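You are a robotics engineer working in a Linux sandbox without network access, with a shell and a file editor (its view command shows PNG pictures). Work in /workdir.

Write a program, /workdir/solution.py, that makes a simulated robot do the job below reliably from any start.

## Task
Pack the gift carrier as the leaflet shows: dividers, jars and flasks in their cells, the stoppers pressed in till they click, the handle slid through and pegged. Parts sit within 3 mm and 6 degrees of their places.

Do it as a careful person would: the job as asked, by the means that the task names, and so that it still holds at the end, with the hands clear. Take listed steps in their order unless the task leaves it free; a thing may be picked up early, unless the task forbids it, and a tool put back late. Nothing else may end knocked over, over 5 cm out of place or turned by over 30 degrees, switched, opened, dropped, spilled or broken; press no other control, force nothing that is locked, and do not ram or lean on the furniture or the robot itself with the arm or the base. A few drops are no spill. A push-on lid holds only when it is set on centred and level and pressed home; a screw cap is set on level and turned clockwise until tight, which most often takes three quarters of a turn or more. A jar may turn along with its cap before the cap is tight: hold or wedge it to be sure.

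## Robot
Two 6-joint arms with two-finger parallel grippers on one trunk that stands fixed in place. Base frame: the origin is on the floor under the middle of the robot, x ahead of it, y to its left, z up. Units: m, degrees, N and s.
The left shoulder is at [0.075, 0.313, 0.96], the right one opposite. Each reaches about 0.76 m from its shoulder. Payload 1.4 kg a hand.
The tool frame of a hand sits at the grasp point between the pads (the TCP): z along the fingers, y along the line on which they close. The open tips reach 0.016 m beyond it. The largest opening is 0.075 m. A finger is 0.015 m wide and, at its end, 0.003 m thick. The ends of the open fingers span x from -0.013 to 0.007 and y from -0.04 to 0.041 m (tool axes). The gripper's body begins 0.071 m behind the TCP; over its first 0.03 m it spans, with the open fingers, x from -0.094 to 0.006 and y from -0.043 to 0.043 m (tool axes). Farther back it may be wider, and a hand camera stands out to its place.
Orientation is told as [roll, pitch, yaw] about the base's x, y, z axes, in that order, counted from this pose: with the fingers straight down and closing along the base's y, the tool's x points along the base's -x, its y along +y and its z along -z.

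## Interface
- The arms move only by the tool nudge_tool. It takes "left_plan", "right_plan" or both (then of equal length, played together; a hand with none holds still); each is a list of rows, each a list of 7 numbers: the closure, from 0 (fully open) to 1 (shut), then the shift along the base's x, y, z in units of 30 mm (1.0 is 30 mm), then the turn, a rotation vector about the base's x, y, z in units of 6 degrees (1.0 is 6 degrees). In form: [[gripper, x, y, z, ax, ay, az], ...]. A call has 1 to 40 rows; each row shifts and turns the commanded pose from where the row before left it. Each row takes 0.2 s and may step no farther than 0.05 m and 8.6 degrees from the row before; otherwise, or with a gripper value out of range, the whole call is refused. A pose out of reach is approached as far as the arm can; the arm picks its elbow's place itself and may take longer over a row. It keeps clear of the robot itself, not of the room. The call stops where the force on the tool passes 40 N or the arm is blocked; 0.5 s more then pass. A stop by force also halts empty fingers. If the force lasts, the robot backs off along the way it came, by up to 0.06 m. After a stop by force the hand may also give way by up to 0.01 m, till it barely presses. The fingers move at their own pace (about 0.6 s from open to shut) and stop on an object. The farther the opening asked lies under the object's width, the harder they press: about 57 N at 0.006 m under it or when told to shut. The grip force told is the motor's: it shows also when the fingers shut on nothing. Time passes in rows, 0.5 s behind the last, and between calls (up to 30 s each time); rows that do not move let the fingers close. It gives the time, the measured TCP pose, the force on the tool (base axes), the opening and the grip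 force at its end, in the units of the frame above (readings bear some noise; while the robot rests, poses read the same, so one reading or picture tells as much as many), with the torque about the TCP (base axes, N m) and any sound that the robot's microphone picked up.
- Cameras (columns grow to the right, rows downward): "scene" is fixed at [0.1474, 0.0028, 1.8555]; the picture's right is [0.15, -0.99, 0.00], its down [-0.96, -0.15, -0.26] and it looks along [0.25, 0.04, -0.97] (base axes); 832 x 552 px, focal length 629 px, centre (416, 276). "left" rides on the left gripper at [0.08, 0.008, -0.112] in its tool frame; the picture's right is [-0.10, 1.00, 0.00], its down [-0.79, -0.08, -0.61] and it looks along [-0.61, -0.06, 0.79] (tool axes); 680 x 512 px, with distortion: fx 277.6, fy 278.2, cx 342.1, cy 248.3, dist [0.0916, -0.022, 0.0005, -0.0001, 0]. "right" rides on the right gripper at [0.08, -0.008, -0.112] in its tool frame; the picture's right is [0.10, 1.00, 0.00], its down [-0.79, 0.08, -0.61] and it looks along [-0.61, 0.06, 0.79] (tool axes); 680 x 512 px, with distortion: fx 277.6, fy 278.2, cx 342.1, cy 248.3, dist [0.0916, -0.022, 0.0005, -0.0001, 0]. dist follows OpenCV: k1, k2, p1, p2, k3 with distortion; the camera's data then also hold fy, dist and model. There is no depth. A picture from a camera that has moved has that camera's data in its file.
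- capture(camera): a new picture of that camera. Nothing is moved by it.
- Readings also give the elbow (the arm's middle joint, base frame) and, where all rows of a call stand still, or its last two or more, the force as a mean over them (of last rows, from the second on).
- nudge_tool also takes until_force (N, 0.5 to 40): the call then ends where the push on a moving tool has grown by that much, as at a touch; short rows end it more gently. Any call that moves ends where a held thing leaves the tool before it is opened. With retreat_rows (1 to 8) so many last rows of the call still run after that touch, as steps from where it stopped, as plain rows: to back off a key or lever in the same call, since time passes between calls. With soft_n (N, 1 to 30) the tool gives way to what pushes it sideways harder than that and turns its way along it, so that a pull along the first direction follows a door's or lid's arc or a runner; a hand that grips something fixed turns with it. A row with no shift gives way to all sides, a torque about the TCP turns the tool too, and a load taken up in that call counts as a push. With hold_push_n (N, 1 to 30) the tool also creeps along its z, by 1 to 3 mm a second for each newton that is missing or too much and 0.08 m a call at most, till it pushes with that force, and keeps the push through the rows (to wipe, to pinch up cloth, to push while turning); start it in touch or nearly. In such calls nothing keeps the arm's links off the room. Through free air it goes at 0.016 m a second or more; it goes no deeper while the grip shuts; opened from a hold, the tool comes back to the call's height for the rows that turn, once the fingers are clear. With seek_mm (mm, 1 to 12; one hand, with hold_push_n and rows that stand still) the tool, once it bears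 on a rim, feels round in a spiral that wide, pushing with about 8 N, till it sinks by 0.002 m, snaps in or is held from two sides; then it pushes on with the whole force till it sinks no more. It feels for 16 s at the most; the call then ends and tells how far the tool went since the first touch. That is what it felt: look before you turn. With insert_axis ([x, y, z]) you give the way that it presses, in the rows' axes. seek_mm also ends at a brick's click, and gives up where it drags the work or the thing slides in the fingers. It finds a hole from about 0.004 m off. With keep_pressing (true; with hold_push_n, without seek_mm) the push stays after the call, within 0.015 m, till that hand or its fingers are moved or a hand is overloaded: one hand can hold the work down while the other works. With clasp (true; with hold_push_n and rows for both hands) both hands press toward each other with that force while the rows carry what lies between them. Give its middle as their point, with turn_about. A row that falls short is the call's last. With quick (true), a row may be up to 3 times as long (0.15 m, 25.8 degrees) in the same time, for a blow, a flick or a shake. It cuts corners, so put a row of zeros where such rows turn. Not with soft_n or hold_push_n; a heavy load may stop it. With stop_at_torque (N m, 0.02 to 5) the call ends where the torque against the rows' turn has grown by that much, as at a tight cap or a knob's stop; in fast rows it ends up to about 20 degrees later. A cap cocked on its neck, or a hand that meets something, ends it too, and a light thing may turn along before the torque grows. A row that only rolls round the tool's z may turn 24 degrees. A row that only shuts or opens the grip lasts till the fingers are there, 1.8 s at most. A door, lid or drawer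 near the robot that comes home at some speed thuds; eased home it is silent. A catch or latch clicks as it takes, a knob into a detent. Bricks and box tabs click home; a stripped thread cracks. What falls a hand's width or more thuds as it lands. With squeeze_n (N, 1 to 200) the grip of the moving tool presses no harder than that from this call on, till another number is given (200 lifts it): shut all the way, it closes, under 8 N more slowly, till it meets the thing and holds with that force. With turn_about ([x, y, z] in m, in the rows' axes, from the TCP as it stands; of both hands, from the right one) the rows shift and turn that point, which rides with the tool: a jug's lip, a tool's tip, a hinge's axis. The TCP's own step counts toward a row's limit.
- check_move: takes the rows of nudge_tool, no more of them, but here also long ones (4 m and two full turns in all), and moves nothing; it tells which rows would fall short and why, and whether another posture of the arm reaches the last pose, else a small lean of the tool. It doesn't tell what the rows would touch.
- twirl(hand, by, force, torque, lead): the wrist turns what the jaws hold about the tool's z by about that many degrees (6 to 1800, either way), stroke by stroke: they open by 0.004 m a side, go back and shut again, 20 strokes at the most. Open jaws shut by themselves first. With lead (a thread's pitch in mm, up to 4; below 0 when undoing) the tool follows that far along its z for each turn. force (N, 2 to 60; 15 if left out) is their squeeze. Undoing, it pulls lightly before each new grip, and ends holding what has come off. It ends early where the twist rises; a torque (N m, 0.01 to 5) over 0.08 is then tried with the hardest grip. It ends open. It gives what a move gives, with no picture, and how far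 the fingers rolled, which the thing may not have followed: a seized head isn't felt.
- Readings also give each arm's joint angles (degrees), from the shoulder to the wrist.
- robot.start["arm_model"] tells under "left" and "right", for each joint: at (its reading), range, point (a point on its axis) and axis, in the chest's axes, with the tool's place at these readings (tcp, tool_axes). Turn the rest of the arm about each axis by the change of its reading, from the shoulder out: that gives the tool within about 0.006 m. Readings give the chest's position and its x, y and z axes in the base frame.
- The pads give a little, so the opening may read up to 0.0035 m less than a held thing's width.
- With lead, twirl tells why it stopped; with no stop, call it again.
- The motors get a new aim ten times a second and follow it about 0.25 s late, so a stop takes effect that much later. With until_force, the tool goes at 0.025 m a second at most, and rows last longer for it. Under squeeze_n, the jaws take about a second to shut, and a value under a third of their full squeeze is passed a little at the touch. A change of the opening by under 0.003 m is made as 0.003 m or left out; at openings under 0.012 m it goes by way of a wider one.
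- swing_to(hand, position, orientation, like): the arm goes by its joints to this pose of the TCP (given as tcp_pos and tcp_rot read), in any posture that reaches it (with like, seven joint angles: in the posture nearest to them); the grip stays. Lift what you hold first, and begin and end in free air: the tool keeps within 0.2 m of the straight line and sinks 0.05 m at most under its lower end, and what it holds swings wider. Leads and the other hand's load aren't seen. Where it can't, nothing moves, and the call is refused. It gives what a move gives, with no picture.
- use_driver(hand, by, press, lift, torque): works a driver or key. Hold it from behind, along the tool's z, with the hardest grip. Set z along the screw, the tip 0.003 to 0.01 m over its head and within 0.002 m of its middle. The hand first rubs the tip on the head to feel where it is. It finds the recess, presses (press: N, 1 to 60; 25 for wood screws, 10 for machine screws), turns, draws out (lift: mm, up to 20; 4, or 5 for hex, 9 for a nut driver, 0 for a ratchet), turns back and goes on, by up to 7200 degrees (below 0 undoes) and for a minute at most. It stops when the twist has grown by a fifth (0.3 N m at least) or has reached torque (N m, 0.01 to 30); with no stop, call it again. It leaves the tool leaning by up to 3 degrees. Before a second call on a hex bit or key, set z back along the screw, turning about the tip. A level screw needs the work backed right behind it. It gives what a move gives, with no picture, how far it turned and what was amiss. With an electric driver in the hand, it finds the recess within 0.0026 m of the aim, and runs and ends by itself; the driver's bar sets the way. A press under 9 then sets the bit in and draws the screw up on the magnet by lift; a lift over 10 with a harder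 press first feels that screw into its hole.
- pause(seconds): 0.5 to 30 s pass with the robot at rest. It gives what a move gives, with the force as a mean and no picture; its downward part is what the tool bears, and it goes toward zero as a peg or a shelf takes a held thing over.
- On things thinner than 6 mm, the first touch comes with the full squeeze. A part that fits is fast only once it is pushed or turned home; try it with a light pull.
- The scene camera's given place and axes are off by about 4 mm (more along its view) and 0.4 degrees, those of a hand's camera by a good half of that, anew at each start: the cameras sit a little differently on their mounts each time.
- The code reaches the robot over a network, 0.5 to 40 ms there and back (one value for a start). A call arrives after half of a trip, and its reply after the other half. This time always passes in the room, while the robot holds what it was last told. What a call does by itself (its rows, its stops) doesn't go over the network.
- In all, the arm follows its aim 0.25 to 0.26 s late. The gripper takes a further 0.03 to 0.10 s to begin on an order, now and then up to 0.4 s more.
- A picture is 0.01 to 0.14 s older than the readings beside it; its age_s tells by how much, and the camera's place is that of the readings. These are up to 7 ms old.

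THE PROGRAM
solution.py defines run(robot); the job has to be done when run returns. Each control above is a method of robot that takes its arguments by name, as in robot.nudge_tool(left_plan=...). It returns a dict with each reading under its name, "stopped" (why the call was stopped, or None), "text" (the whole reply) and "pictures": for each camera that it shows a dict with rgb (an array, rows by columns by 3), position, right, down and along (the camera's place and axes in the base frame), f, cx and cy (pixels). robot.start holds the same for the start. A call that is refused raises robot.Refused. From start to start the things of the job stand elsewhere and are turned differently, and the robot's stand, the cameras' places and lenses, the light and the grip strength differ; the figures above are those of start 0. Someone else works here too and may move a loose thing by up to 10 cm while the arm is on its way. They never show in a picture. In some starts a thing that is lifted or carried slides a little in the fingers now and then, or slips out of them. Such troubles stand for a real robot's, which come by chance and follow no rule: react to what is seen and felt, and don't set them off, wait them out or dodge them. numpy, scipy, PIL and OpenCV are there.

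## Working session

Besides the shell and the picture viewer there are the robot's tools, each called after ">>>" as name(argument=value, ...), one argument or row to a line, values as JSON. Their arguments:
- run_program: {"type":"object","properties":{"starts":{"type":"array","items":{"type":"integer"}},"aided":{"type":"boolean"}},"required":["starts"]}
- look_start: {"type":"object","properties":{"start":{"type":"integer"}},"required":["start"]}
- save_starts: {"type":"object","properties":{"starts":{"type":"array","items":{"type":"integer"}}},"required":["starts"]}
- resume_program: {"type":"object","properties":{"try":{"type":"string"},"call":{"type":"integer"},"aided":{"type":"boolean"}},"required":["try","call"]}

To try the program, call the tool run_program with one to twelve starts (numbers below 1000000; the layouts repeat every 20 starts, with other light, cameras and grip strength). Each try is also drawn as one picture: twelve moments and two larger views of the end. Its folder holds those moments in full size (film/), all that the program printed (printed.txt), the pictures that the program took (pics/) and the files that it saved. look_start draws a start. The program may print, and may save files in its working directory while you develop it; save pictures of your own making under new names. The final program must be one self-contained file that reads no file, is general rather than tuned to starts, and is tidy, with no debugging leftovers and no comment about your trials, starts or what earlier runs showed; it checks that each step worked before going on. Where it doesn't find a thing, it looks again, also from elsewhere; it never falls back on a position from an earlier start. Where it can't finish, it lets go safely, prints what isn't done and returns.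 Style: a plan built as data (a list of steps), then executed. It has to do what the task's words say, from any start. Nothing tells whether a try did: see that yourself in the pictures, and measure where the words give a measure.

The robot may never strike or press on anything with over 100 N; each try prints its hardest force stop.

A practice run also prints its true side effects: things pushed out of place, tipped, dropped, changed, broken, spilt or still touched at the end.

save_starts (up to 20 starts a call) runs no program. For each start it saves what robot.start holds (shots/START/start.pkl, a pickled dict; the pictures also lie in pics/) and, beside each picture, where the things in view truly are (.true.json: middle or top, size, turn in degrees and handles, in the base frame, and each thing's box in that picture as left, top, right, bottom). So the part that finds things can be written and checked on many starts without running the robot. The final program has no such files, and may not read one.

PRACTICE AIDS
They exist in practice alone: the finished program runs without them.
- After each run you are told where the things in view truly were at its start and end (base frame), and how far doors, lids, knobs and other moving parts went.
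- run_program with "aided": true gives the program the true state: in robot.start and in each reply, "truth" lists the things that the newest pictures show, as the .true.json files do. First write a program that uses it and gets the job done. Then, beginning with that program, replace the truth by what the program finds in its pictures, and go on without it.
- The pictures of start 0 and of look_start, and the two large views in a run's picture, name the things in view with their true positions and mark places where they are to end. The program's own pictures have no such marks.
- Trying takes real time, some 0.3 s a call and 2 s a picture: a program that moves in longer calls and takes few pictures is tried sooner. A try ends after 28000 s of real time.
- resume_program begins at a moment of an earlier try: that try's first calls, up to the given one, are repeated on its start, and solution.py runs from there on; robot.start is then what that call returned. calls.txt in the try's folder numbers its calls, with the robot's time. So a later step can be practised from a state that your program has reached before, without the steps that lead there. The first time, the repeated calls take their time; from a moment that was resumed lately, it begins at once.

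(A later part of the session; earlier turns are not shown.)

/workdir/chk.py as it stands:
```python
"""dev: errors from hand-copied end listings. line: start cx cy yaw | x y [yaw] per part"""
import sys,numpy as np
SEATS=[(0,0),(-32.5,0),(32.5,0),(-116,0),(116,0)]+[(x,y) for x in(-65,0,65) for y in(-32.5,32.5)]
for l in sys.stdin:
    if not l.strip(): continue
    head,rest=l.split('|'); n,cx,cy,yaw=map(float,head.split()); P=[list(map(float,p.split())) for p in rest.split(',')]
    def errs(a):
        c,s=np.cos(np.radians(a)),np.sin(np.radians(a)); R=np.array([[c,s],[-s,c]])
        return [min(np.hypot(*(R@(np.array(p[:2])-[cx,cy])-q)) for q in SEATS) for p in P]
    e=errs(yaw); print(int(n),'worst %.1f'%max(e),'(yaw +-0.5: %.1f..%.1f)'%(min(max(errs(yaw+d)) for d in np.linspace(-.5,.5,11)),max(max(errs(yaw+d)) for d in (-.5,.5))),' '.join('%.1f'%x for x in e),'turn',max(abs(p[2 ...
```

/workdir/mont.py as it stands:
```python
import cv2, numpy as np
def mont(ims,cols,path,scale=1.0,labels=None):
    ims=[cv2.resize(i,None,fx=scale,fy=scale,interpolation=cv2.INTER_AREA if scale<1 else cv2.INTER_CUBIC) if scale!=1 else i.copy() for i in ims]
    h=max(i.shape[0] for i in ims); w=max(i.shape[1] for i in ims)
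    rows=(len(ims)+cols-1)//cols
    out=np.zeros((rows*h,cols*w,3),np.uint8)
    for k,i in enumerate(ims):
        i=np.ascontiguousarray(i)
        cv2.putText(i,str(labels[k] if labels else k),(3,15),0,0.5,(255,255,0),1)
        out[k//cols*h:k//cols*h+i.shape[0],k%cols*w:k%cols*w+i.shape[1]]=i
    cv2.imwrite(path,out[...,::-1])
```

```bash
cd /workdir; python chk.py <<EOF
234 413 -5 -91|413 -5,413 -4,381 60 -91,447 -5 -91,381 -4 -90,445 -70 -91,381 -70 -92,446 59 -92,413 -37,416 112,414 27,411 -120
260 414 83 -90|415 83,414 83,382 146 -90,445 19 -90,382 83 -90,447 84 -94,383 17 -89,447 148 -91,414 51,413 -33,415 115,415 199
235 372 19 -91|372 19,372 19,340 84 -92,405 82 -92,339 20 -91,405 18 -90,339 -44 -92,403 -47 -89,372 -13,372 135,372 52,370 -96
222 369 4 -87|368 4,369 3,332 66 -87,402 6 -86,337 2 -88,406 -60 -87,340 -63 -87,398 70 -80,370 -28,375 -112,367 36,363 119
229 371 25 -89|371 25,372 26,337 88 -90,404 -41 -90,339 24 -88,403 90 -89,340 -39 -89,403 27 -89,372 -7,374 -90,371 57,369 141
EOF
sed -n 1,400p src/m_skill.py
```

```text
234 worst 1.7 (yaw +-0.5: 1.6..2.4) 0.0 1.0 0.8 1.6 0.7 0.8 1.7 0.8 0.8 1.4 0.7 1.0 turn 1.0
260 worst 2.1 (yaw +-0.5: 2.0..2.4) 1.0 0.0 2.1 1.8 0.5 1.1 1.8 0.5 0.5 1.0 1.1 1.0 turn 4.0
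235 worst 2.0 (yaw +-0.5: 1.6..3.0) 0.0 0.0 0.8 1.6 0.7 0.7 1.6 0.6 0.8 2.0 0.8 1.0 turn 2.0
222 worst 1.7 (yaw +-0.5: 1.3..2.3) 1.0 1.0 1.7 0.6 0.5 1.4 0.4 0.6 0.8 0.2 0.5 0.8 turn 7.0
229 worst 1.7 (yaw +-0.5: 1.6..2.2) 0.0 1.4 1.5 1.7 0.7 0.8 1.6 1.5 0.7 1.4 0.8 0.0 turn 1.0
# ---------------------------------------------------------------- handling things

LEAD_IN = 24 * MM
WELL_LIT = 60 * MM  # From this height over its seat on, a vessel's label is out of the carrier's shadow.


def strides(start, end, longest):
    """Distances from start down to end, in strides that grow shorter towards the end."""
    marks, stride = [end], 4 * MM
    while marks[-1] + 1.3 * stride < start:
        marks.append(marks[-1] + stride)
        stride = min(stride + (len(marks) > 3) * 3 * MM, longest)
    return marks[::-1]


def pick(rig, arm, thing, grip, hold):
    """Looks at a thing from close by and takes hold of it; a card's edges are felt for on the ground and held lightly.

    A hand that takes a card askew swerves once it straddles the card's top, so that the card's foot stays where it is.
    """
    kind, width = thing.kind, thing.kind.widths[grip]
    edgewise = kind.tint is CARD and width > 10 * MM
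    on_thing = inverse(thing.T) @ hold.T @ kind.grips[grip]
    before, near = thing.T, backed(thing.T @ on_thing, BACK_OFF)
    views = look_aside(rig, arm, thing, near)
    arm.travel(arm.chain.solve(near), min(width + 2 * hold.play, OPEN))
    locate(rig, thing, views + [rig.look(arm.side)], lift=3 if rig.holder else 0.7)
    if norm(step_to(before @ on_thing, thing.T @ on_thing) / np.repeat([20 * MM, 15 * DEG], 3)) > 1:
        raise NoWay(f"the {kind.name} lies otherwise than it did")
    tool, swerve = thing.T @ on_thing, np.zeros(3)
    if kind.tint is CARD and angle_between(hold.T[:3, 2], before[:3, 2]) > 0.1 * DEG:
        tool = thing.T @ leaning(before[2, 1] - thing.T[2, 1]) @ on_thing
        swerve = (thing.T - tool @ inverse(kind.grips[grip]))[:3, 3]
    way = [backed(moved(tool, swerve * np.clip(1 - distance / 14, 0, 1)), distance * MM) for distance in (43, 33, 24, 16, 9, 4, 0, -3)]
    arm.refuge = arm.T
    arm.creep(way[:6])
    try:
        arm.creep(way[6:7 + edgewise])
    except Blocked:
        arm.relax()
    arm.squeeze = LIGHT_SQUEEZE if edgewise else FULL_SQUEEZE
    arm.open_to(0)
    if not arm.grasps(width):
        arm.open_to(min(width + 2 * hold.play, OPEN))
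        raise Lost(f"the fingers missed the {kind.name}")
    thing.T = way[6] @ inverse(kind.grips[grip])
    arm.held, arm.failures = thing, 0
    arm.grip = arm.seat = inverse(kind.grips[grip])
    thing.step = thing.host = None


def take(rig, thing, way_out, goal):
    """Takes hold of a thing for the first leg of its way to a goal; gives the arm and where that leg ends."""
    arm, grip, hold, stand = first_leg(rig, thing, way_out, goal)
    alike = norm(step_to(thing.kind.grips, thing.kind.grips[grip]) / np.repeat([20 * MM, 30 * DEG], 3))
    rig.park(rig.other(arm))
    try:
        pick(rig, arm, thing, grip, hold)
    except Trouble:
        thing.handicap[list(SIDES).index(arm.side)] += 2 * np.exp(-alike ** 2)
        raise
    return arm, stand


def let_go(arm, play):
    arm.held, arm.refuge, arm.squeeze = None, None, FULL_SQUEEZE
    arm.open_to(min(arm.opening + 2 * play + 1 * MM, OPEN))
    arm.line(backed(arm.goal, BACK_OFF), rest=2)


def best_hold(rig, arm, stand):
    for daring in (0, 3 * MM):
        hold = holds(rig, arm, arm.held, stand, inverse(arm.grip)[None], np.array([arm.opening]), daring)[0]
        if np.isfinite(hold.cost):
            break
    return hold


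def hover(rig, arm, stand):
    hold = best_hold(rig, arm, stand)
    if not np.isfinite(hold.cost):
        raise NoWay(f"the {arm.held.kind.name} cannot be set down as it lies in the hand")
    tool = stand.lift(hold.T, arm.side) @ hold.T @ inverse(arm.grip)
    if stand.has_on_its_way(arm.held):
        expect(arm.line(tool, rest=2), f"raising the {arm.held.kind.name}")
    else:
        arm.travel(arm.chain.solve(tool))
    arm.refuge = arm.T
    return hold


def put_down(rig, arm, stand):
    thing = arm.held
    hold = hover(rig, arm, stand)
    with contextlib.suppress(Lost):
        gauge(rig, arm, [rig.look(arm.side)])
    tool, middle = hold.T @ inverse(arm.grip), carry(arm.grip, thing.kind.middle[None])[0]
    try:
        arm.creep([moved(tool, height * MM * EZ) for height in (24, 15, 8, 3)], middle)
        arm.creep([moved(tool, -1 * MM * EZ)], middle, 1 * MM, 0)
    except Blocked:
        arm.relax()
        if (arm.T - tool)[2, 3] > 8 * MM * (1 + arm.failures):
            rig.table.bad_spots.append(thing.middle)
            raise
    let_go(arm, hold.play)
    rig.table.put(thing, hold.T)
    views = [rig.look(arm.side), *look_aside(rig, arm, thing, arm.T)]
    locate(rig, thing, views)
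    read_label(rig, thing, views)


def set_aside(rig, arm):
    """Puts the held thing down wherever that is easiest."""
    rig.park(rig.other(arm))
    stands = [(toll + best_hold(rig, arm, stand).cost, stand) for stand, toll in stopovers(rig, arm.held)]
    if not stands:
        raise NoWay(f"there is no room for the {arm.held.kind.name}")
    put_down(rig, arm, min(stands, key=lambda each: each[0])[1])


def fetch(rig, thing, way_out, goal):
    """Takes a thing in a grip in which it can be brought to its goal, putting it down on the way if need be."""
    for _ in range(4):
        arm, stand = take(rig, thing, way_out, goal)
        arm.refuge = moved(arm.goal, way_out)
        expect(arm.relax() or arm.line(arm.refuge), f"lifting the {thing.kind.name}")
        if stand is goal:
            return arm
        put_down(rig, arm, stand)
    raise NoWay(f"no good grip on the {thing.kind.name}")


def hand_over(rig, giver, goal):
    """Passes a card on to the other hand, for the one that holds it cannot bring it to its goal."""
    thing, taker = giver.held, rig.other(giver)
    q, grip, twin = meeting(rig, giver, goal)
    giver.travel(q)
    pick(rig, taker, thing, grip, Hold(thing.T @ twin, 9 * MM, 0))
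    let_go(giver, 9 * MM)
    rig.park(giver)
    return taker


def watch(rig, arm, focus, whence, ahead, least=0.0):
    """Has the other hand's camera look at some points, from beyond the poses `ahead` of the busy arm."""
    watcher = rig.other(arm)
    busy = sum((arm.solids(q) for q in arm.chain.solve(ahead) if np.isfinite(q).all()), arm.solids(arm.q))
    busy = sum((arm.held.kind.shape.solids.at(tool @ arm.grip) for tool in ahead[:-1]), busy)
    screens = rig.table.screens(arm.held) + arm.solids(arm.chain.solve(ahead[0]))
    watcher.travel(vantage(rig, watcher, focus, whence, rig.surroundings() + busy, screens, least), OPEN)


class Insertion:
    """Brings a held thing from the far end of a stand's way to its seat; distances are counted back from there."""

    def __init__(self, rig, arm, step, stand):
        self.rig, self.arm, self.step, self.thing = rig, arm, step, arm.held
        self.hold, self.swing, self.grip = hover(rig, arm, stand), stand.swing, arm.grip
        kind, R = step.kind, stand.T[:3, :3].T @ self.hold.T[:3, :3]
        self.twin, self.out = pose(R, kind.middle - R @ kind.middle), rig.table.carrier.T[:3, :3] @ unit(step.way)
        self.short, self.at = (self.hold.T @ inverse(self.twin) - stand.T)[:3, 3] @ self.out, norm(stand.way)
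        self.bias = np.zeros(3)
        depth = kind.skin @ self.hold.T[:3, :3].T @ self.out
        self.front, self.tip = kind.skin[depth < depth.min() + 25 * MM], kind.skin[depth < depth.min() + 1 * MM].mean(axis=0)

    def place(self, distance):
        return moved(self.step.place(self.rig.table) @ self.twin, self.out * distance + self.bias - self.thing.drift)

    def tool(self, distance):
        return self.place(distance) @ inverse(self.arm.grip)

    @property
    def point(self):
        """The thing's tip in the tool's frame."""
        return carry(self.arm.grip, self.tip[None])[0]

    def offset(self):
        """How far the thing's tip is from its seat along the way, and how far it is off the way."""
        miss = (carry(self.thing.T, self.tip[None]) - carry(self.place(0), self.tip[None]))[0]
        return miss @ self.out, norm(np.cross(miss, self.out))

    def advance(self, end, give=0.0):
        """Steers by the thing's tip; a bar is steered by where it passes the first window, and turned about that."""
        for distance in strides(self.at, end, 14 * MM):
            inside = self.step.narrows[0] - distance
            if self.thing.shape is HANDLE and inside > 0:
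                self.arm.creep([self.tool(distance)], self.point + inside * self.out @ self.tool(0)[:3, :3], 0.5 * MM, 0.5)
            else:
                self.arm.creep([self.tool(distance)], self.point, give, 0 if give else 0.3)
        self.at = end

    @property
    def ahead(self):
        """Poses that the tool has still to pass."""
        return np.array([self.tool(self.at), self.tool((self.at + self.short) / 2), self.tool(self.short),
                         backed(self.tool(self.short), BACK_OFF)])

    def watch(self):
        sideways = self.tool(self.at)[:3, 1]
        with contextlib.suppress(NoWay):
            watch(self.rig, self.arm, carry(self.place(self.at - 10 * MM), self.front), [sideways, -sideways], self.ahead)

    def face(self):
        """Finds which way a vessel faces, with the other hand's camera on the nearer half of its label."""
        rig, arm, place = self.rig, self.arm, self.place(self.at)
        normals = turn(SIDES[arm.side] * np.array([[0], [36], [60]]) * DEG * EZ) @ -EY
        half = LABEL_RADIUS * normals + (self.step.kind.label + LABEL_HEIGHT * np.array([0.3, 0.6, 0.9]))[:, None, None] * EZ
        for least in (0.8, 0.55, 0):
            with contextlib.suppress(NoWay):
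                watch(rig, arm, carry(place, half.reshape(-1, 3)), [unit(place[:3, :3] @ normals[1] + 0.3 * EZ)], self.ahead, least)
                break
        views = self.look()
        gauge(rig, arm, views)
        arm.seat, arm.grip = np.array([arm.seat, arm.grip]) @ read_label(rig, self.thing, views)
        self.verify_grip()

    def look(self, shift=0.7):
        """Views from both hands, in which the carrier and the host are measured. A bar is also seen from above."""
        rig, arm = self.rig, self.arm
        views = [rig.look(name) for name in [arm.side, rig.other(arm).side] + ["scene"] * (self.thing.shape is HANDLE)]
        anchor(rig, views)
        if self.step.on:
            locate(rig, self.step.host(rig.table), views, shift, 0.3, 0.2)
        return views

    def check(self):
        gauge(self.rig, self.arm, self.look())
        self.verify_grip()

    def verify_grip(self):
        if norm(step_to(self.grip, self.arm.grip)[3:]) > 9 * DEG:
            raise NoWay(f"the {self.step.kind.name} lies otherwise in the hand than planned")

    def swing_in(self):
        hinge = pose(p=self.place(self.at)[:3, 3])
        turns = [hinge @ pose(turn(EZ * angle * DEG * SIDES[self.arm.side])) @ inverse(hinge) for angle in (23, 16, 11, 7, 3, 0)]
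        self.arm.creep([each @ self.tool(self.at) for each in turns], self.point)
        self.check()

    def pass_through(self, narrow):
        """Stops just before a narrow place, and goes on if the tip is in line with it.

        Else it draws back and tries anew, in the end also a little to each side.
        """
        bar, across = self.thing.shape is HANDLE, self.rig.table.carrier.T[:3, 1]
        for a, b in ((0, 0), (0, 0), (1, 0), (-1, 0), (0, 1), (0, -1)):
            self.bias = 2 * MM * (a * np.cross(self.out, across) + b * across)
            try:
                self.advance(max(narrow + 3 * MM, -0.7 * MM))
                if bar:
                    self.check()
                if self.offset()[1] < self.step.within:
                    self.advance(max(narrow - 7 * MM, self.short - 1 * MM), 1 * MM)
                    if self.offset()[0] < max(narrow - 3 * MM, self.short + 5 * MM):
                        return
                    self.arm.relax()
            except Blocked:
                self.arm.relax()
            self.at = narrow + LEAD_IN
            expect(self.arm.line(self.tool(self.at), rest=2), f"drawing back the {self.step.kind.name}")
            if not bar:
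                self.check()
        raise Blocked(f"the {self.step.kind.name} does not go in")

    def lower(self):
        """Sets the thing down; a vessel is raised and set down anew till it lands in the middle of its cell."""
        for left in range(6, 0, -1):
            along, aside = self.offset()
            if abs(along - self.short) > 1.3 * MM:
                self.advance(self.short - 0.7 * MM, 1 * MM)
            elif self.thing.kind.filled and aside > 0.9 * MM and left > 1:
                self.arm.line(self.tool(9 * MM), rest=0)
                self.arm.creep([self.tool(height * MM) for height in (5.5, 2.5, -0.5)], self.point)

    def slot(self):
        """Pushes a card home. If it wedges itself, it is let go for a moment to straighten, for it would lift the carrier."""
        arm = self.arm
        for _ in range(3):
            with contextlib.suppress(Blocked):
                return self.lower()
            arm.relax()
            arm.open_to(8 * MM)
            arm.open_to(0)
            if not arm.grasps(3 * MM):
                return None
            self.check()
            self.at = max(self.offset()[0], self.short)
        raise Blocked(f"the {self.step.kind.name} does not go home")

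    def draw_along(self):
        """Lowers a peg, which takes the handle along to its middle, for that slides at the lightest touch."""
        table, axis = self.rig.table, self.rig.table.carrier.T[:3, 0]
        handle = self.step.host(table)
        table.put(handle, moved(handle.T, -axis * (axis @ (handle.middle - table.carrier.middle))))
        self.advance(self.short - 0.7 * MM, 0.2 * MM)

    def lodge(self):
        self.advance(1.5 * MM, 1 * MM)

    def release(self):
        self.rig.surveyed = False
        let_go(self.arm, self.hold.play)
        self.rig.table.put(self.thing, self.place(0))

    def press(self):
        """Pushes with the shut fingertips on the thing's top, so that what it sits in can rock but is not dragged."""
        rig, arm, tool = self.rig, self.arm, self.tool(0)
        edge = np.array([0.5 - np.clip(60 * tool[2, 0], -5.5, 5.5), 0, 15.5]) * MM
        point = carry(arm.grip @ inverse(arm.seat), edge[None])[0]
        home = moved(tool, (carry(self.place(0), 2 * self.thing.kind.middle[None]) - carry(tool, point[None]))[0])
        arm.refuge = arm.T
        arm.open_to(0)
        arm.line(moved(home, 27 * MM * self.out))
        with contextlib.suppress(Blocked):
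            arm.creep([moved(home, height * MM * self.out) for height in (20, 14, 9, 5)], point)
        arm.press(moved(home, 1 * MM * self.out), point, -self.out)
        self.thing.clicked = rig.snapped
        arm.line(moved(home, 20 * MM * self.out), arm.refuge, rest=2)

    def inspect(self):
        """Looks where the thing has ended up. Till then any trouble calls for a survey, lest the thing be lost track of."""
        rig, thing = self.rig, self.thing
        if thing.clicked:
            self.step.claim(rig.table, thing)
        views = self.look(1.5)
        if not thing.clicked:
            locate(rig, thing, views, 1.5, 3, 1)
            read_label(rig, thing, views)
            self.step.claim(rig.table, thing)
        rig.surveyed = True

    def centre(self):
        self.advance(0.5 * MM, 1 * MM)
        self.arm.send([], rest=3)
        self.check()
        for _ in range(6):
            if abs(self.offset()[0]) > 0.7 * MM:
                self.arm.lead = self.arm.lead - np.r_[0.7 * self.offset()[0] * self.out, 0, 0, 0]
                self.arm.line(self.tool(0), rest=2)

    def perform(self):
        rig, step = self.rig, self.step
        rig.snapped = False
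        if step.kind.filled and self.at > WELL_LIT:
            self.face()
        self.watch()
        self.check()
        if self.swing:
            self.swing_in()
        for narrow in [narrow for narrow in step.narrows if narrow + LEAD_IN < self.at + 1 * MM]:
            if self.at > narrow + LEAD_IN + 1 * MM:
                self.advance(narrow + LEAD_IN, 1 * MM)
                if step.kind.shape is HANDLE:
                    self.watch()
                self.check()
            self.pass_through(narrow)
            self.bias = np.zeros(3)
        for action in step.ending:
            action(self)
        self.inspect()
        rig.park(rig.other(self.arm))
```

```bash
cd /workdir && cat runs/070_start222/printed.txt; ls runs/070_start222/; ls runs/070_start222/pics | wc -l; cat pv.py; cat t110.py; head -5 runs/070_start222/calls.txt
```

```text
Trying again: the left arm was stopped on its way: stopped in row 10 (left hand): the held thing left the tool; the commanded pose is now the measured one
Trying again: the flask lies otherwise in the hand than planned
Trying again: the flask lies otherwise in the hand than planned
Trying again: the flask is not where it was
Trying again: no way to handle the flask
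Trying again: the left arm was stopped on its way: stopped in row 6 (left hand): the held thing left the tool; the commanded pose is now the measured one
The carrier is packed.
calls.txt
film
film.png
pics
printed.txt
solution.py
682
import sys,glob,cv2
from mont import mont
run=sys.argv[1]; want=[int(a) for a in sys.argv[2].split(',')]; cols=int(sys.argv[3]) if len(sys.argv)>3 else 3; w=int(sys.argv[4]) if len(sys.argv)>4 else 560
fs=[f for f in sorted(glob.glob('runs/%s/pics/*.png'%run),key=lambda f:int(f.split('/')[-1].split('_')[0])) if not f.split('/')[-1].startswith('000')]
caps={int(l.split()[0]):f for l,f in zip([l for l in open('runs/%s/calls.txt'%run) if 'capture' in l],fs)}
ims=[cv2.resize(cv2.imread(caps[c])[...,::-1],(w,w*3//4),interpolation=cv2.INTER_AREA) for c in want]
mont(ims,cols,'v/x.jpg',labels=['%d %s'%(c,caps[c].split('_')[-1][:-4]) for c in want])
import sys,glob,cv2,json,numpy as np
from mont import mont
from sol import View
run=sys.argv[1]; P=np.array([[float(x) for x in sys.argv[2].split(',')]]); lo,hi=int(sys.argv[3]),int(sys.argv[4]); names=sys.argv[5]; half=float(sys.argv[6])
fs=[f for f in sorted(glob.glob('runs/%s/pics/*.png'%run),key=lambda f:int(f.split('/')[-1].split('_')[0])) if not f.split('/')[-1].startswith('000')]
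caps=[(int(l.split()[0]),f) for l,f in zip([l for l in open('runs/%s/calls.txt'%run) if 'capture' in l],fs)]
ims=[];lab=[]
for c,f in caps:
    name=f.split('_')[-1][:-4]
    if not lo<=c<=hi or name[0] not in names: continue
    try: j=json.load(open(f[:-4]+'.json'))
    except Exception: j=json.load(open('runs/%s/pics/000_%s.json'%(run,name)))
    rgb=cv2.imread(f)[...,::-1]; v=View(name,dict(j,rgb=rgb)); p=v.project(P)[0]
    if not (0<p[0]<v.size[0] and 0<p[1]<v.size[1]): continue
    s=half*v.focal[0]/np.linalg.norm(v.T[:3,3]-P[0]); M=np.array([[130/s,0,130-p[0]*130/s],[0,130/s,130-p[1]*130/s]])
    ims.append(cv2.warpAffine(np.ascontiguousarray(rgb),M,(260,260),flags=cv2.INTER_CUBIC)); lab.append('%d %s'%(c,name[0]))
print(len(ims)); k=max(1,int(np.ceil(len(ims)/24))); mont(ims[::k],6,'v/x.jpg',labels=lab[::k])
1 2.8 s nudge_tool
2 5.7 s nudge_tool
3 10.8 s nudge_tool
4 10.8 s capture
5 13.3 s nudge_tool
```

```bash
cd /workdir && ls runs/070_start222/film; python t110.py 070_start222 0.398,0.07,0.90 0 1438 lr 0.09; grep -c . runs/070_start222/calls.txt; sed -n 1,288p src/n_job.py
```

```text
00_0s.png
01_58s.png
02_170s.png
03_261s.png
04_479s.png
05_736s.png
06_1005s.png
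07_1166s.png
08_1595s.png
09_1960s.png
10_2051s.png
11_2156s.png
197
1438
# ---------------------------------------------------------------- the steps of the job

class Survey:
    """Looks over the table, and finds anew whatever is not where it was."""

    name, attempts = "finding the parts", 14

    def done(self, rig):
        return rig.surveyed and rig.table.carrier

    def ready(self, rig):
        return True

    def perform(self, rig):
        views = rig.tour()
        if rig.table is None:
            rig.calibrate(views)
        else:
            rig.table.follow_boards(views)
        table = rig.table
        kinds = [KINDS["carrier"]] if rig.holder else KINDS.values()
        for thing in [thing for thing in table.things if thing.kind in kinds and not thing.step]:
            if not still_there(rig, thing, views):
                table.lose(thing)
        for kind in kinds:
            steps = [step for step in PACKING if step.kind is kind and step.host(table) and not step.part(table)]
            table.search(kind, views, [step.place(table) for step in steps if table.lost], 4 + 8 * min(rig.tried[self], 3))
            if kind.shape is CARRIER:
                table.chart()
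            for step, thing in itertools.product(steps, table.of(kind)):
                if norm(thing.T[:3, 3] - step.place(table)[:3, 3]) < 12 * MM:
                    step.claim(table, thing)
        for thing in [thing for thing in table.things if thing.kind in kinds and not thing.step]:
            read_label(rig, thing, views, trust=0)
        rig.surveyed = rig.tried[self] > 2 or all(len(table.of(kind)) == CONTENTS.get(kind.name, 1) for kind in kinds)


class DrawNear:
    """Slides the carrier to where both arms reach it well."""

    name, attempts = "drawing the carrier near", 3

    def done(self, rig):
        table = rig.table
        return table and table.carrier and norm(step_to(table.carrier.T, table.berth) / np.repeat([20 * MM, 6 * DEG], 3)) < 1

    def ready(self, rig):
        return rig.table and rig.table.carrier and not rig.holder

    def perform(self, rig):
        table, carrier = rig.table, rig.table.carrier
        carrier.T = carrier.twin_near(pose(turn(-90 * DEG * EZ)))
        berth = berth_for_carrier(rig, carrier)
        if berth is not None:
            arm, _ = take(rig, carrier, 1 * MM * EZ, Stand(berth, 1 * MM * EZ))
            try:
                expect(arm.line(berth @ inverse(carrier.twin_near(berth)) @ arm.goal, pace=8 * MM, rest=2), "sliding the carrier")
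            finally:
                let_go(arm, 5 * MM)
                carrier.T = carrier.twin_near(berth)
                table.put(carrier, pose(turn(EZ * heading(carrier.T[:3, 0])), np.r_[carrier.T[:2, 3], TABLE]))
            locate(rig, carrier, [rig.look(arm.side), rig.look("scene")], 3, 0.1, 0.02)
        table.berth = carrier.T


class Secure:
    """Moves a peg away from the brink of its board, for it can roll off the table as other things are taken from there."""

    name, attempts = "moving the pegs from the brink", 3

    def at_brink(self, table):
        pegs = [peg for peg in table.of(KINDS["peg"]) if not peg.step and not peg.shunned]
        return next((peg for peg in pegs if table.perils(peg.kind, peg.T).all(axis=1).any()), None)

    def done(self, rig):
        return rig.table and not self.at_brink(rig.table)

    def ready(self, rig):
        return rig.table and not rig.holder and not BAR.part(rig.table)

    def perform(self, rig):
        peg, rise = self.at_brink(rig.table), 40 * MM * EZ
        set_aside(rig, fetch(rig, peg, rise, Stand(moved(peg.T, rise), 1 * MM * EZ)))


class Review:
    """Measures the packed vessels once more, for they can be nudged while their neighbours go in.

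    Whatever is amiss by then gets another chance, before the handle bars the way.
    """

    name, attempts = "checking the vessels", 4

    def done(self, rig):
        return rig.reviewed

    def ready(self, rig):
        return rig.table and rig.table.carrier and not rig.holder

    def perform(self, rig):
        table, views = rig.table, []
        vessels = [thing for thing in table.things if thing.step and thing.kind.filled]
        tops = carry(table.carrier.T, np.array([(x, y, 110) for x in (-65, 0, 65) for y in (-32, 32)]) * MM)
        for side, arm in rig.arms.items():
            arm.travel(vantage(rig, arm, tops, [unit([-0.5, 0.6 * SIDES[side], 1])], rig.obstacles(arm), table.screens(*vessels)), OPEN)
            views.append(rig.look(side))
            rig.park(arm)
        anchor(rig, views)
        for thing in vessels:
            locate(rig, thing, views, 1.5, 0.4, 0.3)
            read_label(rig, thing, views)
        rig.reviewed = True
        for step in PACKING:
            rig.tried[step] = min(rig.tried[step], step.attempts - 2)


SET_DOWN = Insertion.lower, Insertion.release
SLOT = Insertion.slot, Insertion.release
PRESS_HOME = Insertion.lodge, Insertion.release, Insertion.press
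CENTRE = Insertion.centre, Insertion.release
PIN = Insertion.draw_along, Insertion.lower, Insertion.release


class Pack:
    """Packs one part. Its `seat` and its `way` out are given in the carrier's frame, in millimetres.

    Before the `narrows`, which lie at these distances from the seat, it has to be `within` so much of its line.
    It sits `on` the part of an earlier step, or else in the carrier itself. `ending` is what brings it home.
    It is put in anew if it is then seen more than `near` from its seat, or later on a little more;
    a vessel that misses once more is aimed against its drift.
    """

    attempts = 9

    def __init__(self, name, seat, way, narrows, ending=SET_DOWN, within=1.5, near=1.6, yaw=0, on=None, short=(), swing=0):
        self.name, self.kind = f"the {name} at {seat[0]:g} mm from the carrier's middle", KINDS[name]
        self.seat, self.way = pose(turn(EZ * yaw * DEG), np.array(seat) * MM), np.array(way) * MM
        self.narrows, self.within, self.near = [each * MM for each in narrows], within * MM, near * MM
        self.ending, self.on, self.short, self.swing = ending, on, short, swing

    def part(self, table):
        return next((thing for thing in table.things if thing.step is self), None)

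    def host(self, table):
        return self.on.part(table) if self.on else table.carrier

    def place(self, table):
        """Where the part has to end."""
        if not self.on:
            return table.carrier.T @ self.seat
        return self.host(table).twin_near(self.on.place(table)) @ inverse(self.on.seat) @ self.seat

    def claim(self, table, thing):
        """Notes that a thing is in. A stopper that has clicked is one with its flask."""
        thing.step, thing.host = self, self.host(table)
        if thing.clicked:
            thing.T, thing.host.shape = self.place(table), STOPPERED_FLASK

    def miss(self, table):
        """How far the part is from its seat. It cannot lie below that, and the handle can only be off along its way."""
        miss = self.part(table).middle - carry(self.place(table), self.kind.middle[None])[0]
        miss[2] -= np.clip(miss[2], -3 * MM, 0)
        return abs(miss @ table.carrier.T[:3, 0]) if self.ending is CENTRE and norm(miss) < 5 * MM else norm(miss)

    def askew(self, table):
        return norm(step_to(self.part(table).twin_near(self.place(table)), self.place(table))[3:])

    def done(self, rig):
        thing = rig.table and self.part(rig.table)
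        if not thing or self.ending is PRESS_HOME or not self.host(rig.table):
            return thing and thing.clicked
        near = self.near + max(0.3, 0.2 * thing.refits) * MM
        return thing.settled and self.miss(rig.table) < near and self.askew(rig.table) < 5 * DEG

    def ready(self, rig):
        thing = rig.table and self.part(rig.table)
        return rig.table and self.host(rig.table) and not (thing and thing.refits > (5 if self.kind.filled else 3))

    def perform(self, rig):
        table, arm, R = rig.table, rig.holder, rig.table.carrier.T[:3, :3]
        thing, stand = self.part(table), Stand(self.place(table), R @ self.way, short=self.short, swing=self.swing)
        if arm and (thing or arm.held.kind is not self.kind):
            set_aside(rig, arm)
        elif arm and self.kind.tint is not CARD and (arm.failures % 4 == 3 or not np.isfinite(best_hold(rig, arm, stand).cost)):
            with contextlib.suppress(NoWay):
                set_aside(rig, arm)
        if thing:
            thing.refits += 1
            if not self.kind.filled or self.askew(table) < 4 * DEG:
                back = 0.5 * MM if self.ending is CENTRE else self.narrows[-1] + LEAD_IN
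                stand = Stand(self.place(table), R @ unit(self.way) * back, short=self.short)
            arm = fetch(rig, thing, stand.way, stand)
        else:
            arm = rig.holder or fetch(rig, self.next_part(table), 40 * MM * EZ, stand)
        if self.kind.tint is CARD and not np.isfinite(best_hold(rig, arm, stand).cost):
            arm = hand_over(rig, arm, stand)
        thing = arm.held
        rig.reviewed &= not self.kind.filled
        Insertion(rig, arm, self, stand).perform()
        thing.settled = self.miss(table) < self.near + 0.15 * MM * thing.refits
        if thing.refits and self.kind.filled and not thing.settled:
            thing.drift = np.clip(thing.drift + 0.5 * (thing.T - self.place(table))[:3, 3] * [1, 1, 0], -1.5 * MM, 1.5 * MM)

    def next_part(self, table):
        loose = [thing for thing in table.of(self.kind) if not thing.step]
        if not loose:
            raise Lost(f"no {self.kind.name} is in sight")
        return min(loose, key=lambda thing: thing.T[0, 3] + 0.1 * (thing.T[2, 2] < 0.9) + 0.1 * thing.handicap.max() + 0.3 * thing.shunned)


FLASKS = [Pack("flask", (x, 32.5, 5.5), (0, 0, 80), [56, -4]) for x in (65, 0, -65)]
BAR = Pack("handle", (0, 0, 141), (262, 0, 0), [238, 38], CENTRE, within=2.0, near=1.4)
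PLAN = [
    Survey(),
    DrawNear(),
    Secure(),
    Pack("long divider", (0, 0, 5.5), (0, 0, 68), [44], SLOT, near=2.4, short=(15, 28), swing=32),
    *[Pack("short divider", (x, 0, 5.5), (0, 0, 80), [56, 44], SLOT, within=1.2, near=2.4, yaw=90, short=(12,)) for x in (-32.5, 32.5)],
    *FLASKS,
    *[Pack("stopper", (x, 32.5, 109.4), (0, 0, 35), [11], PRESS_HOME, within=1.0, on=flask) for x, flask in zip((65, 0, -65), FLASKS)],
    *[Pack(name, (x, -32.5, 5.5), (0, 0, 80), [56, -4]) for name, x in (("ajvar jar", -65), ("plum butter jar", 0), ("apricot jar", 65))],
    Review(),
    BAR,
    *[Pack("peg", (x, 0, 135), (0, 0, 48), [24], PIN, within=1.0, near=2.0, on=BAR, short=(7, 13)) for x in (-116, 116)]]
PACKING = [step for step in PLAN if isinstance(step, Pack)]


# ---------------------------------------------------------------- working through the plan

SETBACKS = Trouble, ValueError, LookupError  # The last two are raised by sums on pictures that show too little.


def recover(rig, trouble):
    """Gets both hands clear after something has gone wrong."""
    print(f"Trying again: {trouble}")
    new_dead_end = isinstance(trouble, NoWay) and str(trouble) != rig.last_trouble
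    held_back = isinstance(trouble, Blocked) and bool(rig.holder)
    rig.surveyed &= new_dead_end or held_back
    rig.last_trouble = str(trouble)
    for arm in sorted(rig.arms.values(), key=lambda arm: bool(arm.held or arm.refuge is not None)):
        with contextlib.suppress(*SETBACKS, rig.robot.Refused):
            if arm.held:
                arm.failures += 1
                arm.open_to(0)
                if "left the tool" in str(trouble) or arm.opening < 1 * MM:
                    rig.table.lose(arm.held)
                    arm.held, rig.surveyed = None, False
            if arm.refuge is not None:
                arm.relax()
                arm.line(arm.refuge)
            if arm.held and arm.held.kind is BAR.kind and norm((arm.held.T - BAR.place(rig.table))[:2, 3]) < 12 * MM:
                let_go(arm, 7 * MM)
                rig.surveyed = False
            if not arm.held:
                rig.park(arm)


def next_step(rig):
    return next((step for step in PLAN if rig.tried[step] < step.attempts and not step.done(rig) and step.ready(rig)), None)


def attempt(rig, step):
    rig.tried[step] += 1
    try:
        step.perform(rig)
    except (*SETBACKS, rig.robot.Refused) as trouble:
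        recover(rig, trouble)


def withdraw(rig):
    """Sets down what is still held and takes the hands clear."""
    for arm in sorted(rig.arms.values(), key=lambda arm: not arm.held):
        for _ in range(3):
            try:
                if arm.held:
                    set_aside(rig, arm)
                rig.park(arm)
            except (*SETBACKS, rig.robot.Refused) as trouble:
                recover(rig, trouble)


def run(robot):
    rig = Rig(robot)
    while step := next_step(rig):
        attempt(rig, step)
    withdraw(rig)
    undone = [step.name for step in PACKING if not step.done(rig)]
    print("Not done: " + "; ".join(undone) if undone else "The carrier is packed.")
```

View /workdir/v/x.jpg

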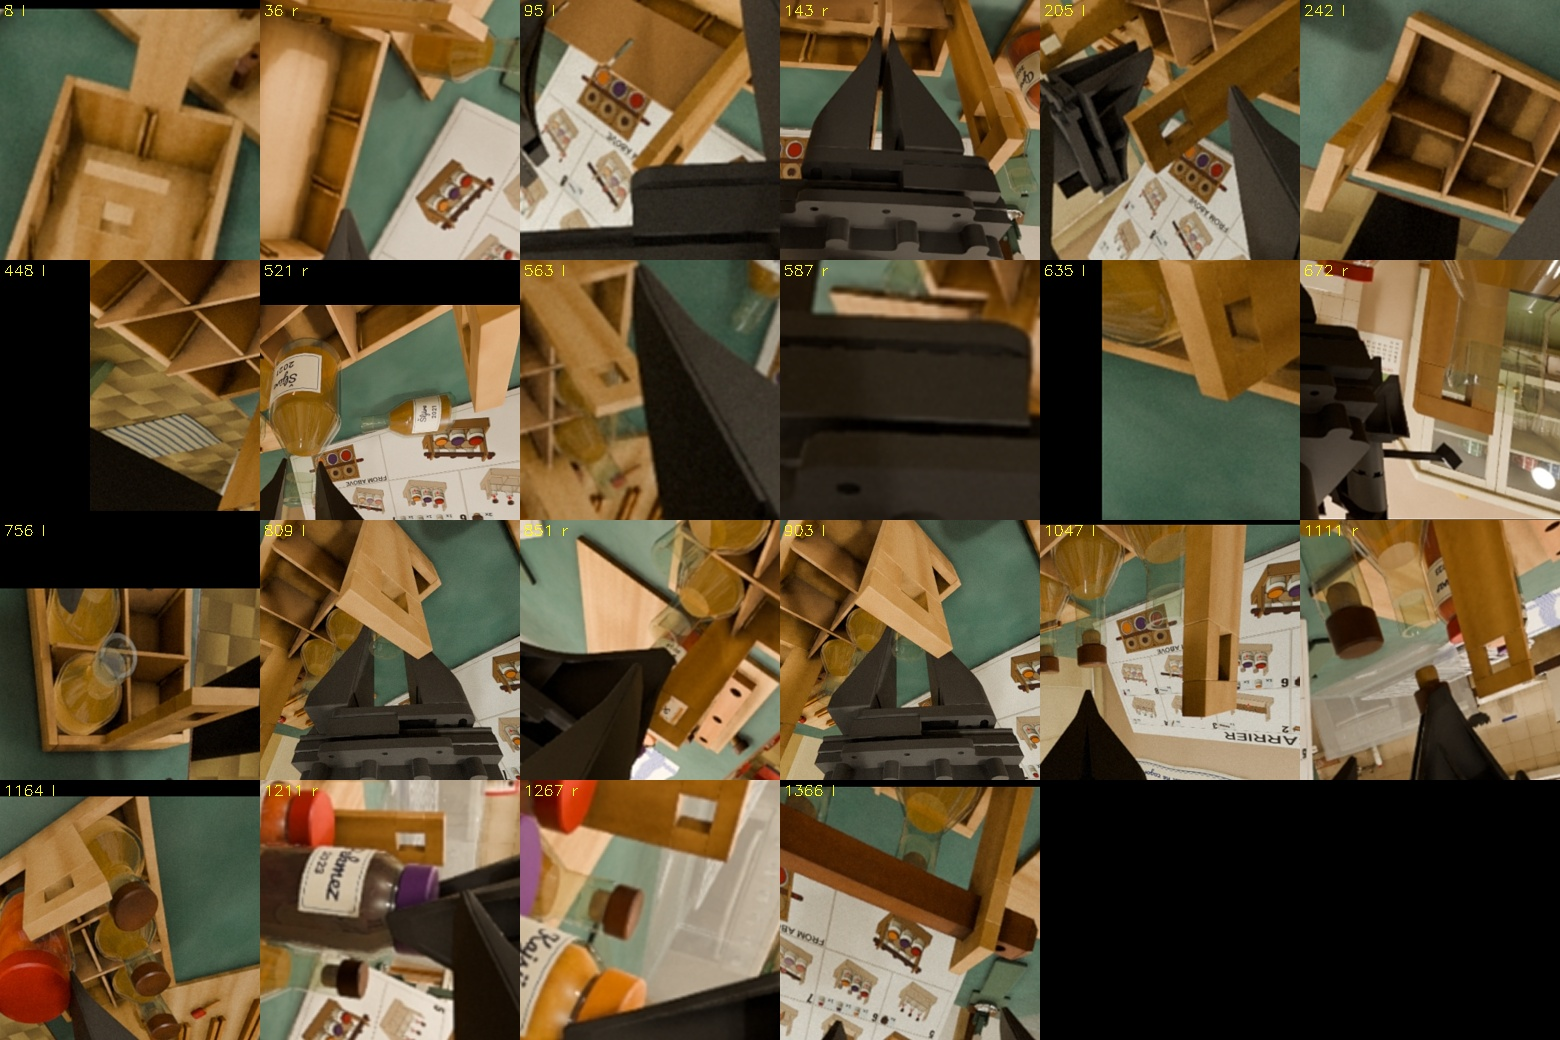

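```bash
cd /workdir && grep capture runs/070_start222/calls.txt | awk '$1>520 && $1<1060 {printf "%s(%d) ", $1, $2}'; echo; python t110.py 070_start222 0.398,0.07,0.875 545 1040 r 0.075; cp v/x.jpg v/x1.jpg;  python t110.py 070_start222 0.398,0.07,0.875 545 1040 l 0.075
```

```text
521(853) 522(853) 524(858) 525(858) 538(871) 539(871) 547(880) 548(880) 552(908) 554(910) 557(920) 559(923) 561(925) 563(933) 565(939) 567(942) 569(944) 571(947) 573(954) 575(957) 577(960) 579(963) 581(969) 583(971) 585(974) 587(981) 589(987) 591(990) 593(992) 595(995) 597(1002) 599(1005) 601(1008) 603(1012) 604(1012) 606(1048) 608(1050) 623(1074) 625(1076) 627(1079) 629(1086) 631(1093) 633(1096) 635(1098) 637(1101) 639(1108) 641(1111) 643(1114) 645(1118) 647(1123) 649(1125) 651(1128) 653(1135) 655(1141) 657(1144) 659(1146) 661(1148) 663(1155) 665(1159) 667(1162) 669(1166) 670(1166) 672(1189) 674(1191) 686(1210) 694(1218) 696(1220) 698(1225) 700(1226) 713(1249) 714(1249) 716(1255) 717(1255) 730(1268) 731(1268) 755(1291) 756(1291) 760(1305) 762(1307) 775(1324) 776(1324) 790(1336) 791(1336) 794(1342) 796(1344) 809(1361) 810(1361) 818(1370) 819(1370) 822(1376) 824(1377) 837(1395) 838(1395) 850(1408) 851(1408) 854(1415) 856(1418) 869(1435) 870(1435) 884(1448) 885(1448) 888(1455) 890(1456) 903(1473) 904(1473) 912(1481) 913(1481) 916(1489) 918(1491) 931(1512) 932(1512) 961(1545) 962(1545) 965(1560) 967(1562) 979(1577) 987(1586) 989(1588) 991(1595) 993(1596) 1007(1621) 1008(1621) 1047(1665) 1048(1665) 1051(1673) 1053(1674) 
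28
47
```

View /workdir/v/x1.jpg

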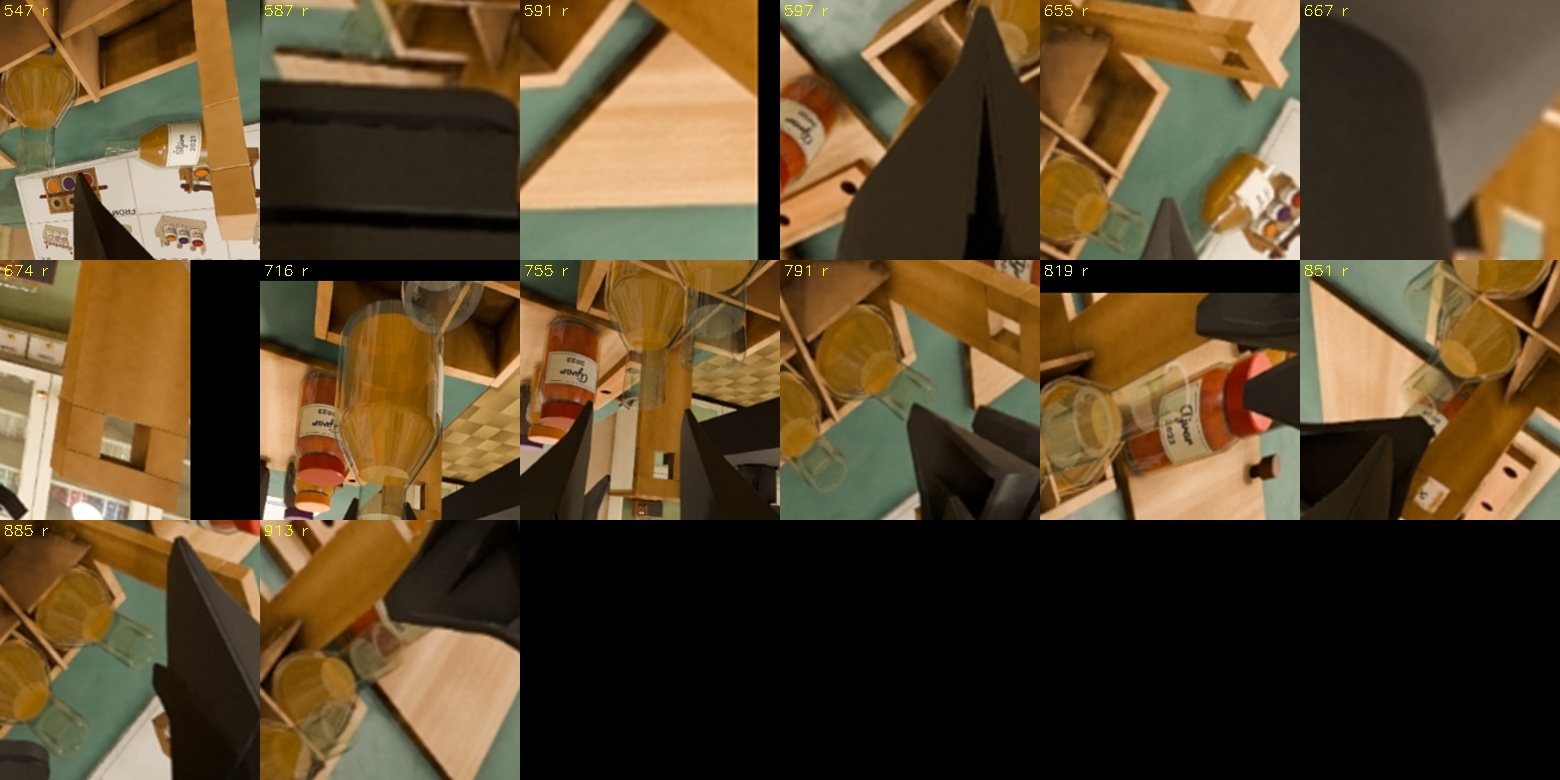

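View /workdir/v/x.jpg

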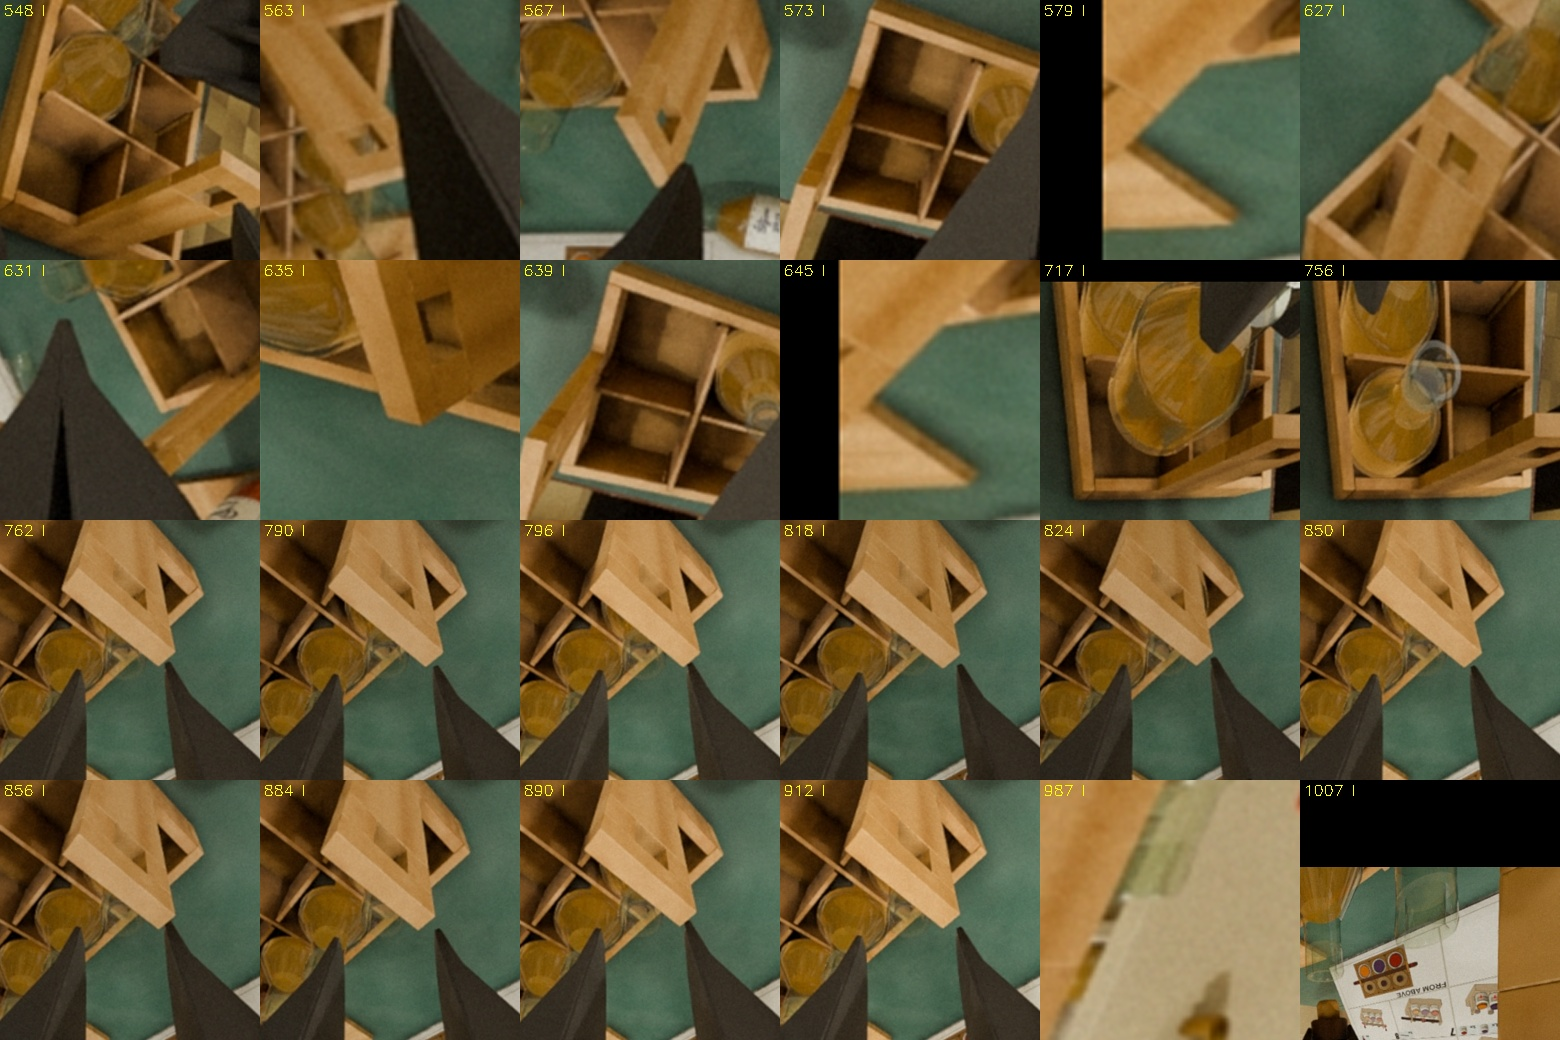

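```bash
cd /workdir && python pv.py 070_start222 713,714,761,762,775,776,931,932,962 3 600 2>&1 | tail -1 || true; python pv.py 070_start222 713,714,760,762,775,776,931,932,962 3 560
```

```text
KeyError: 761
```

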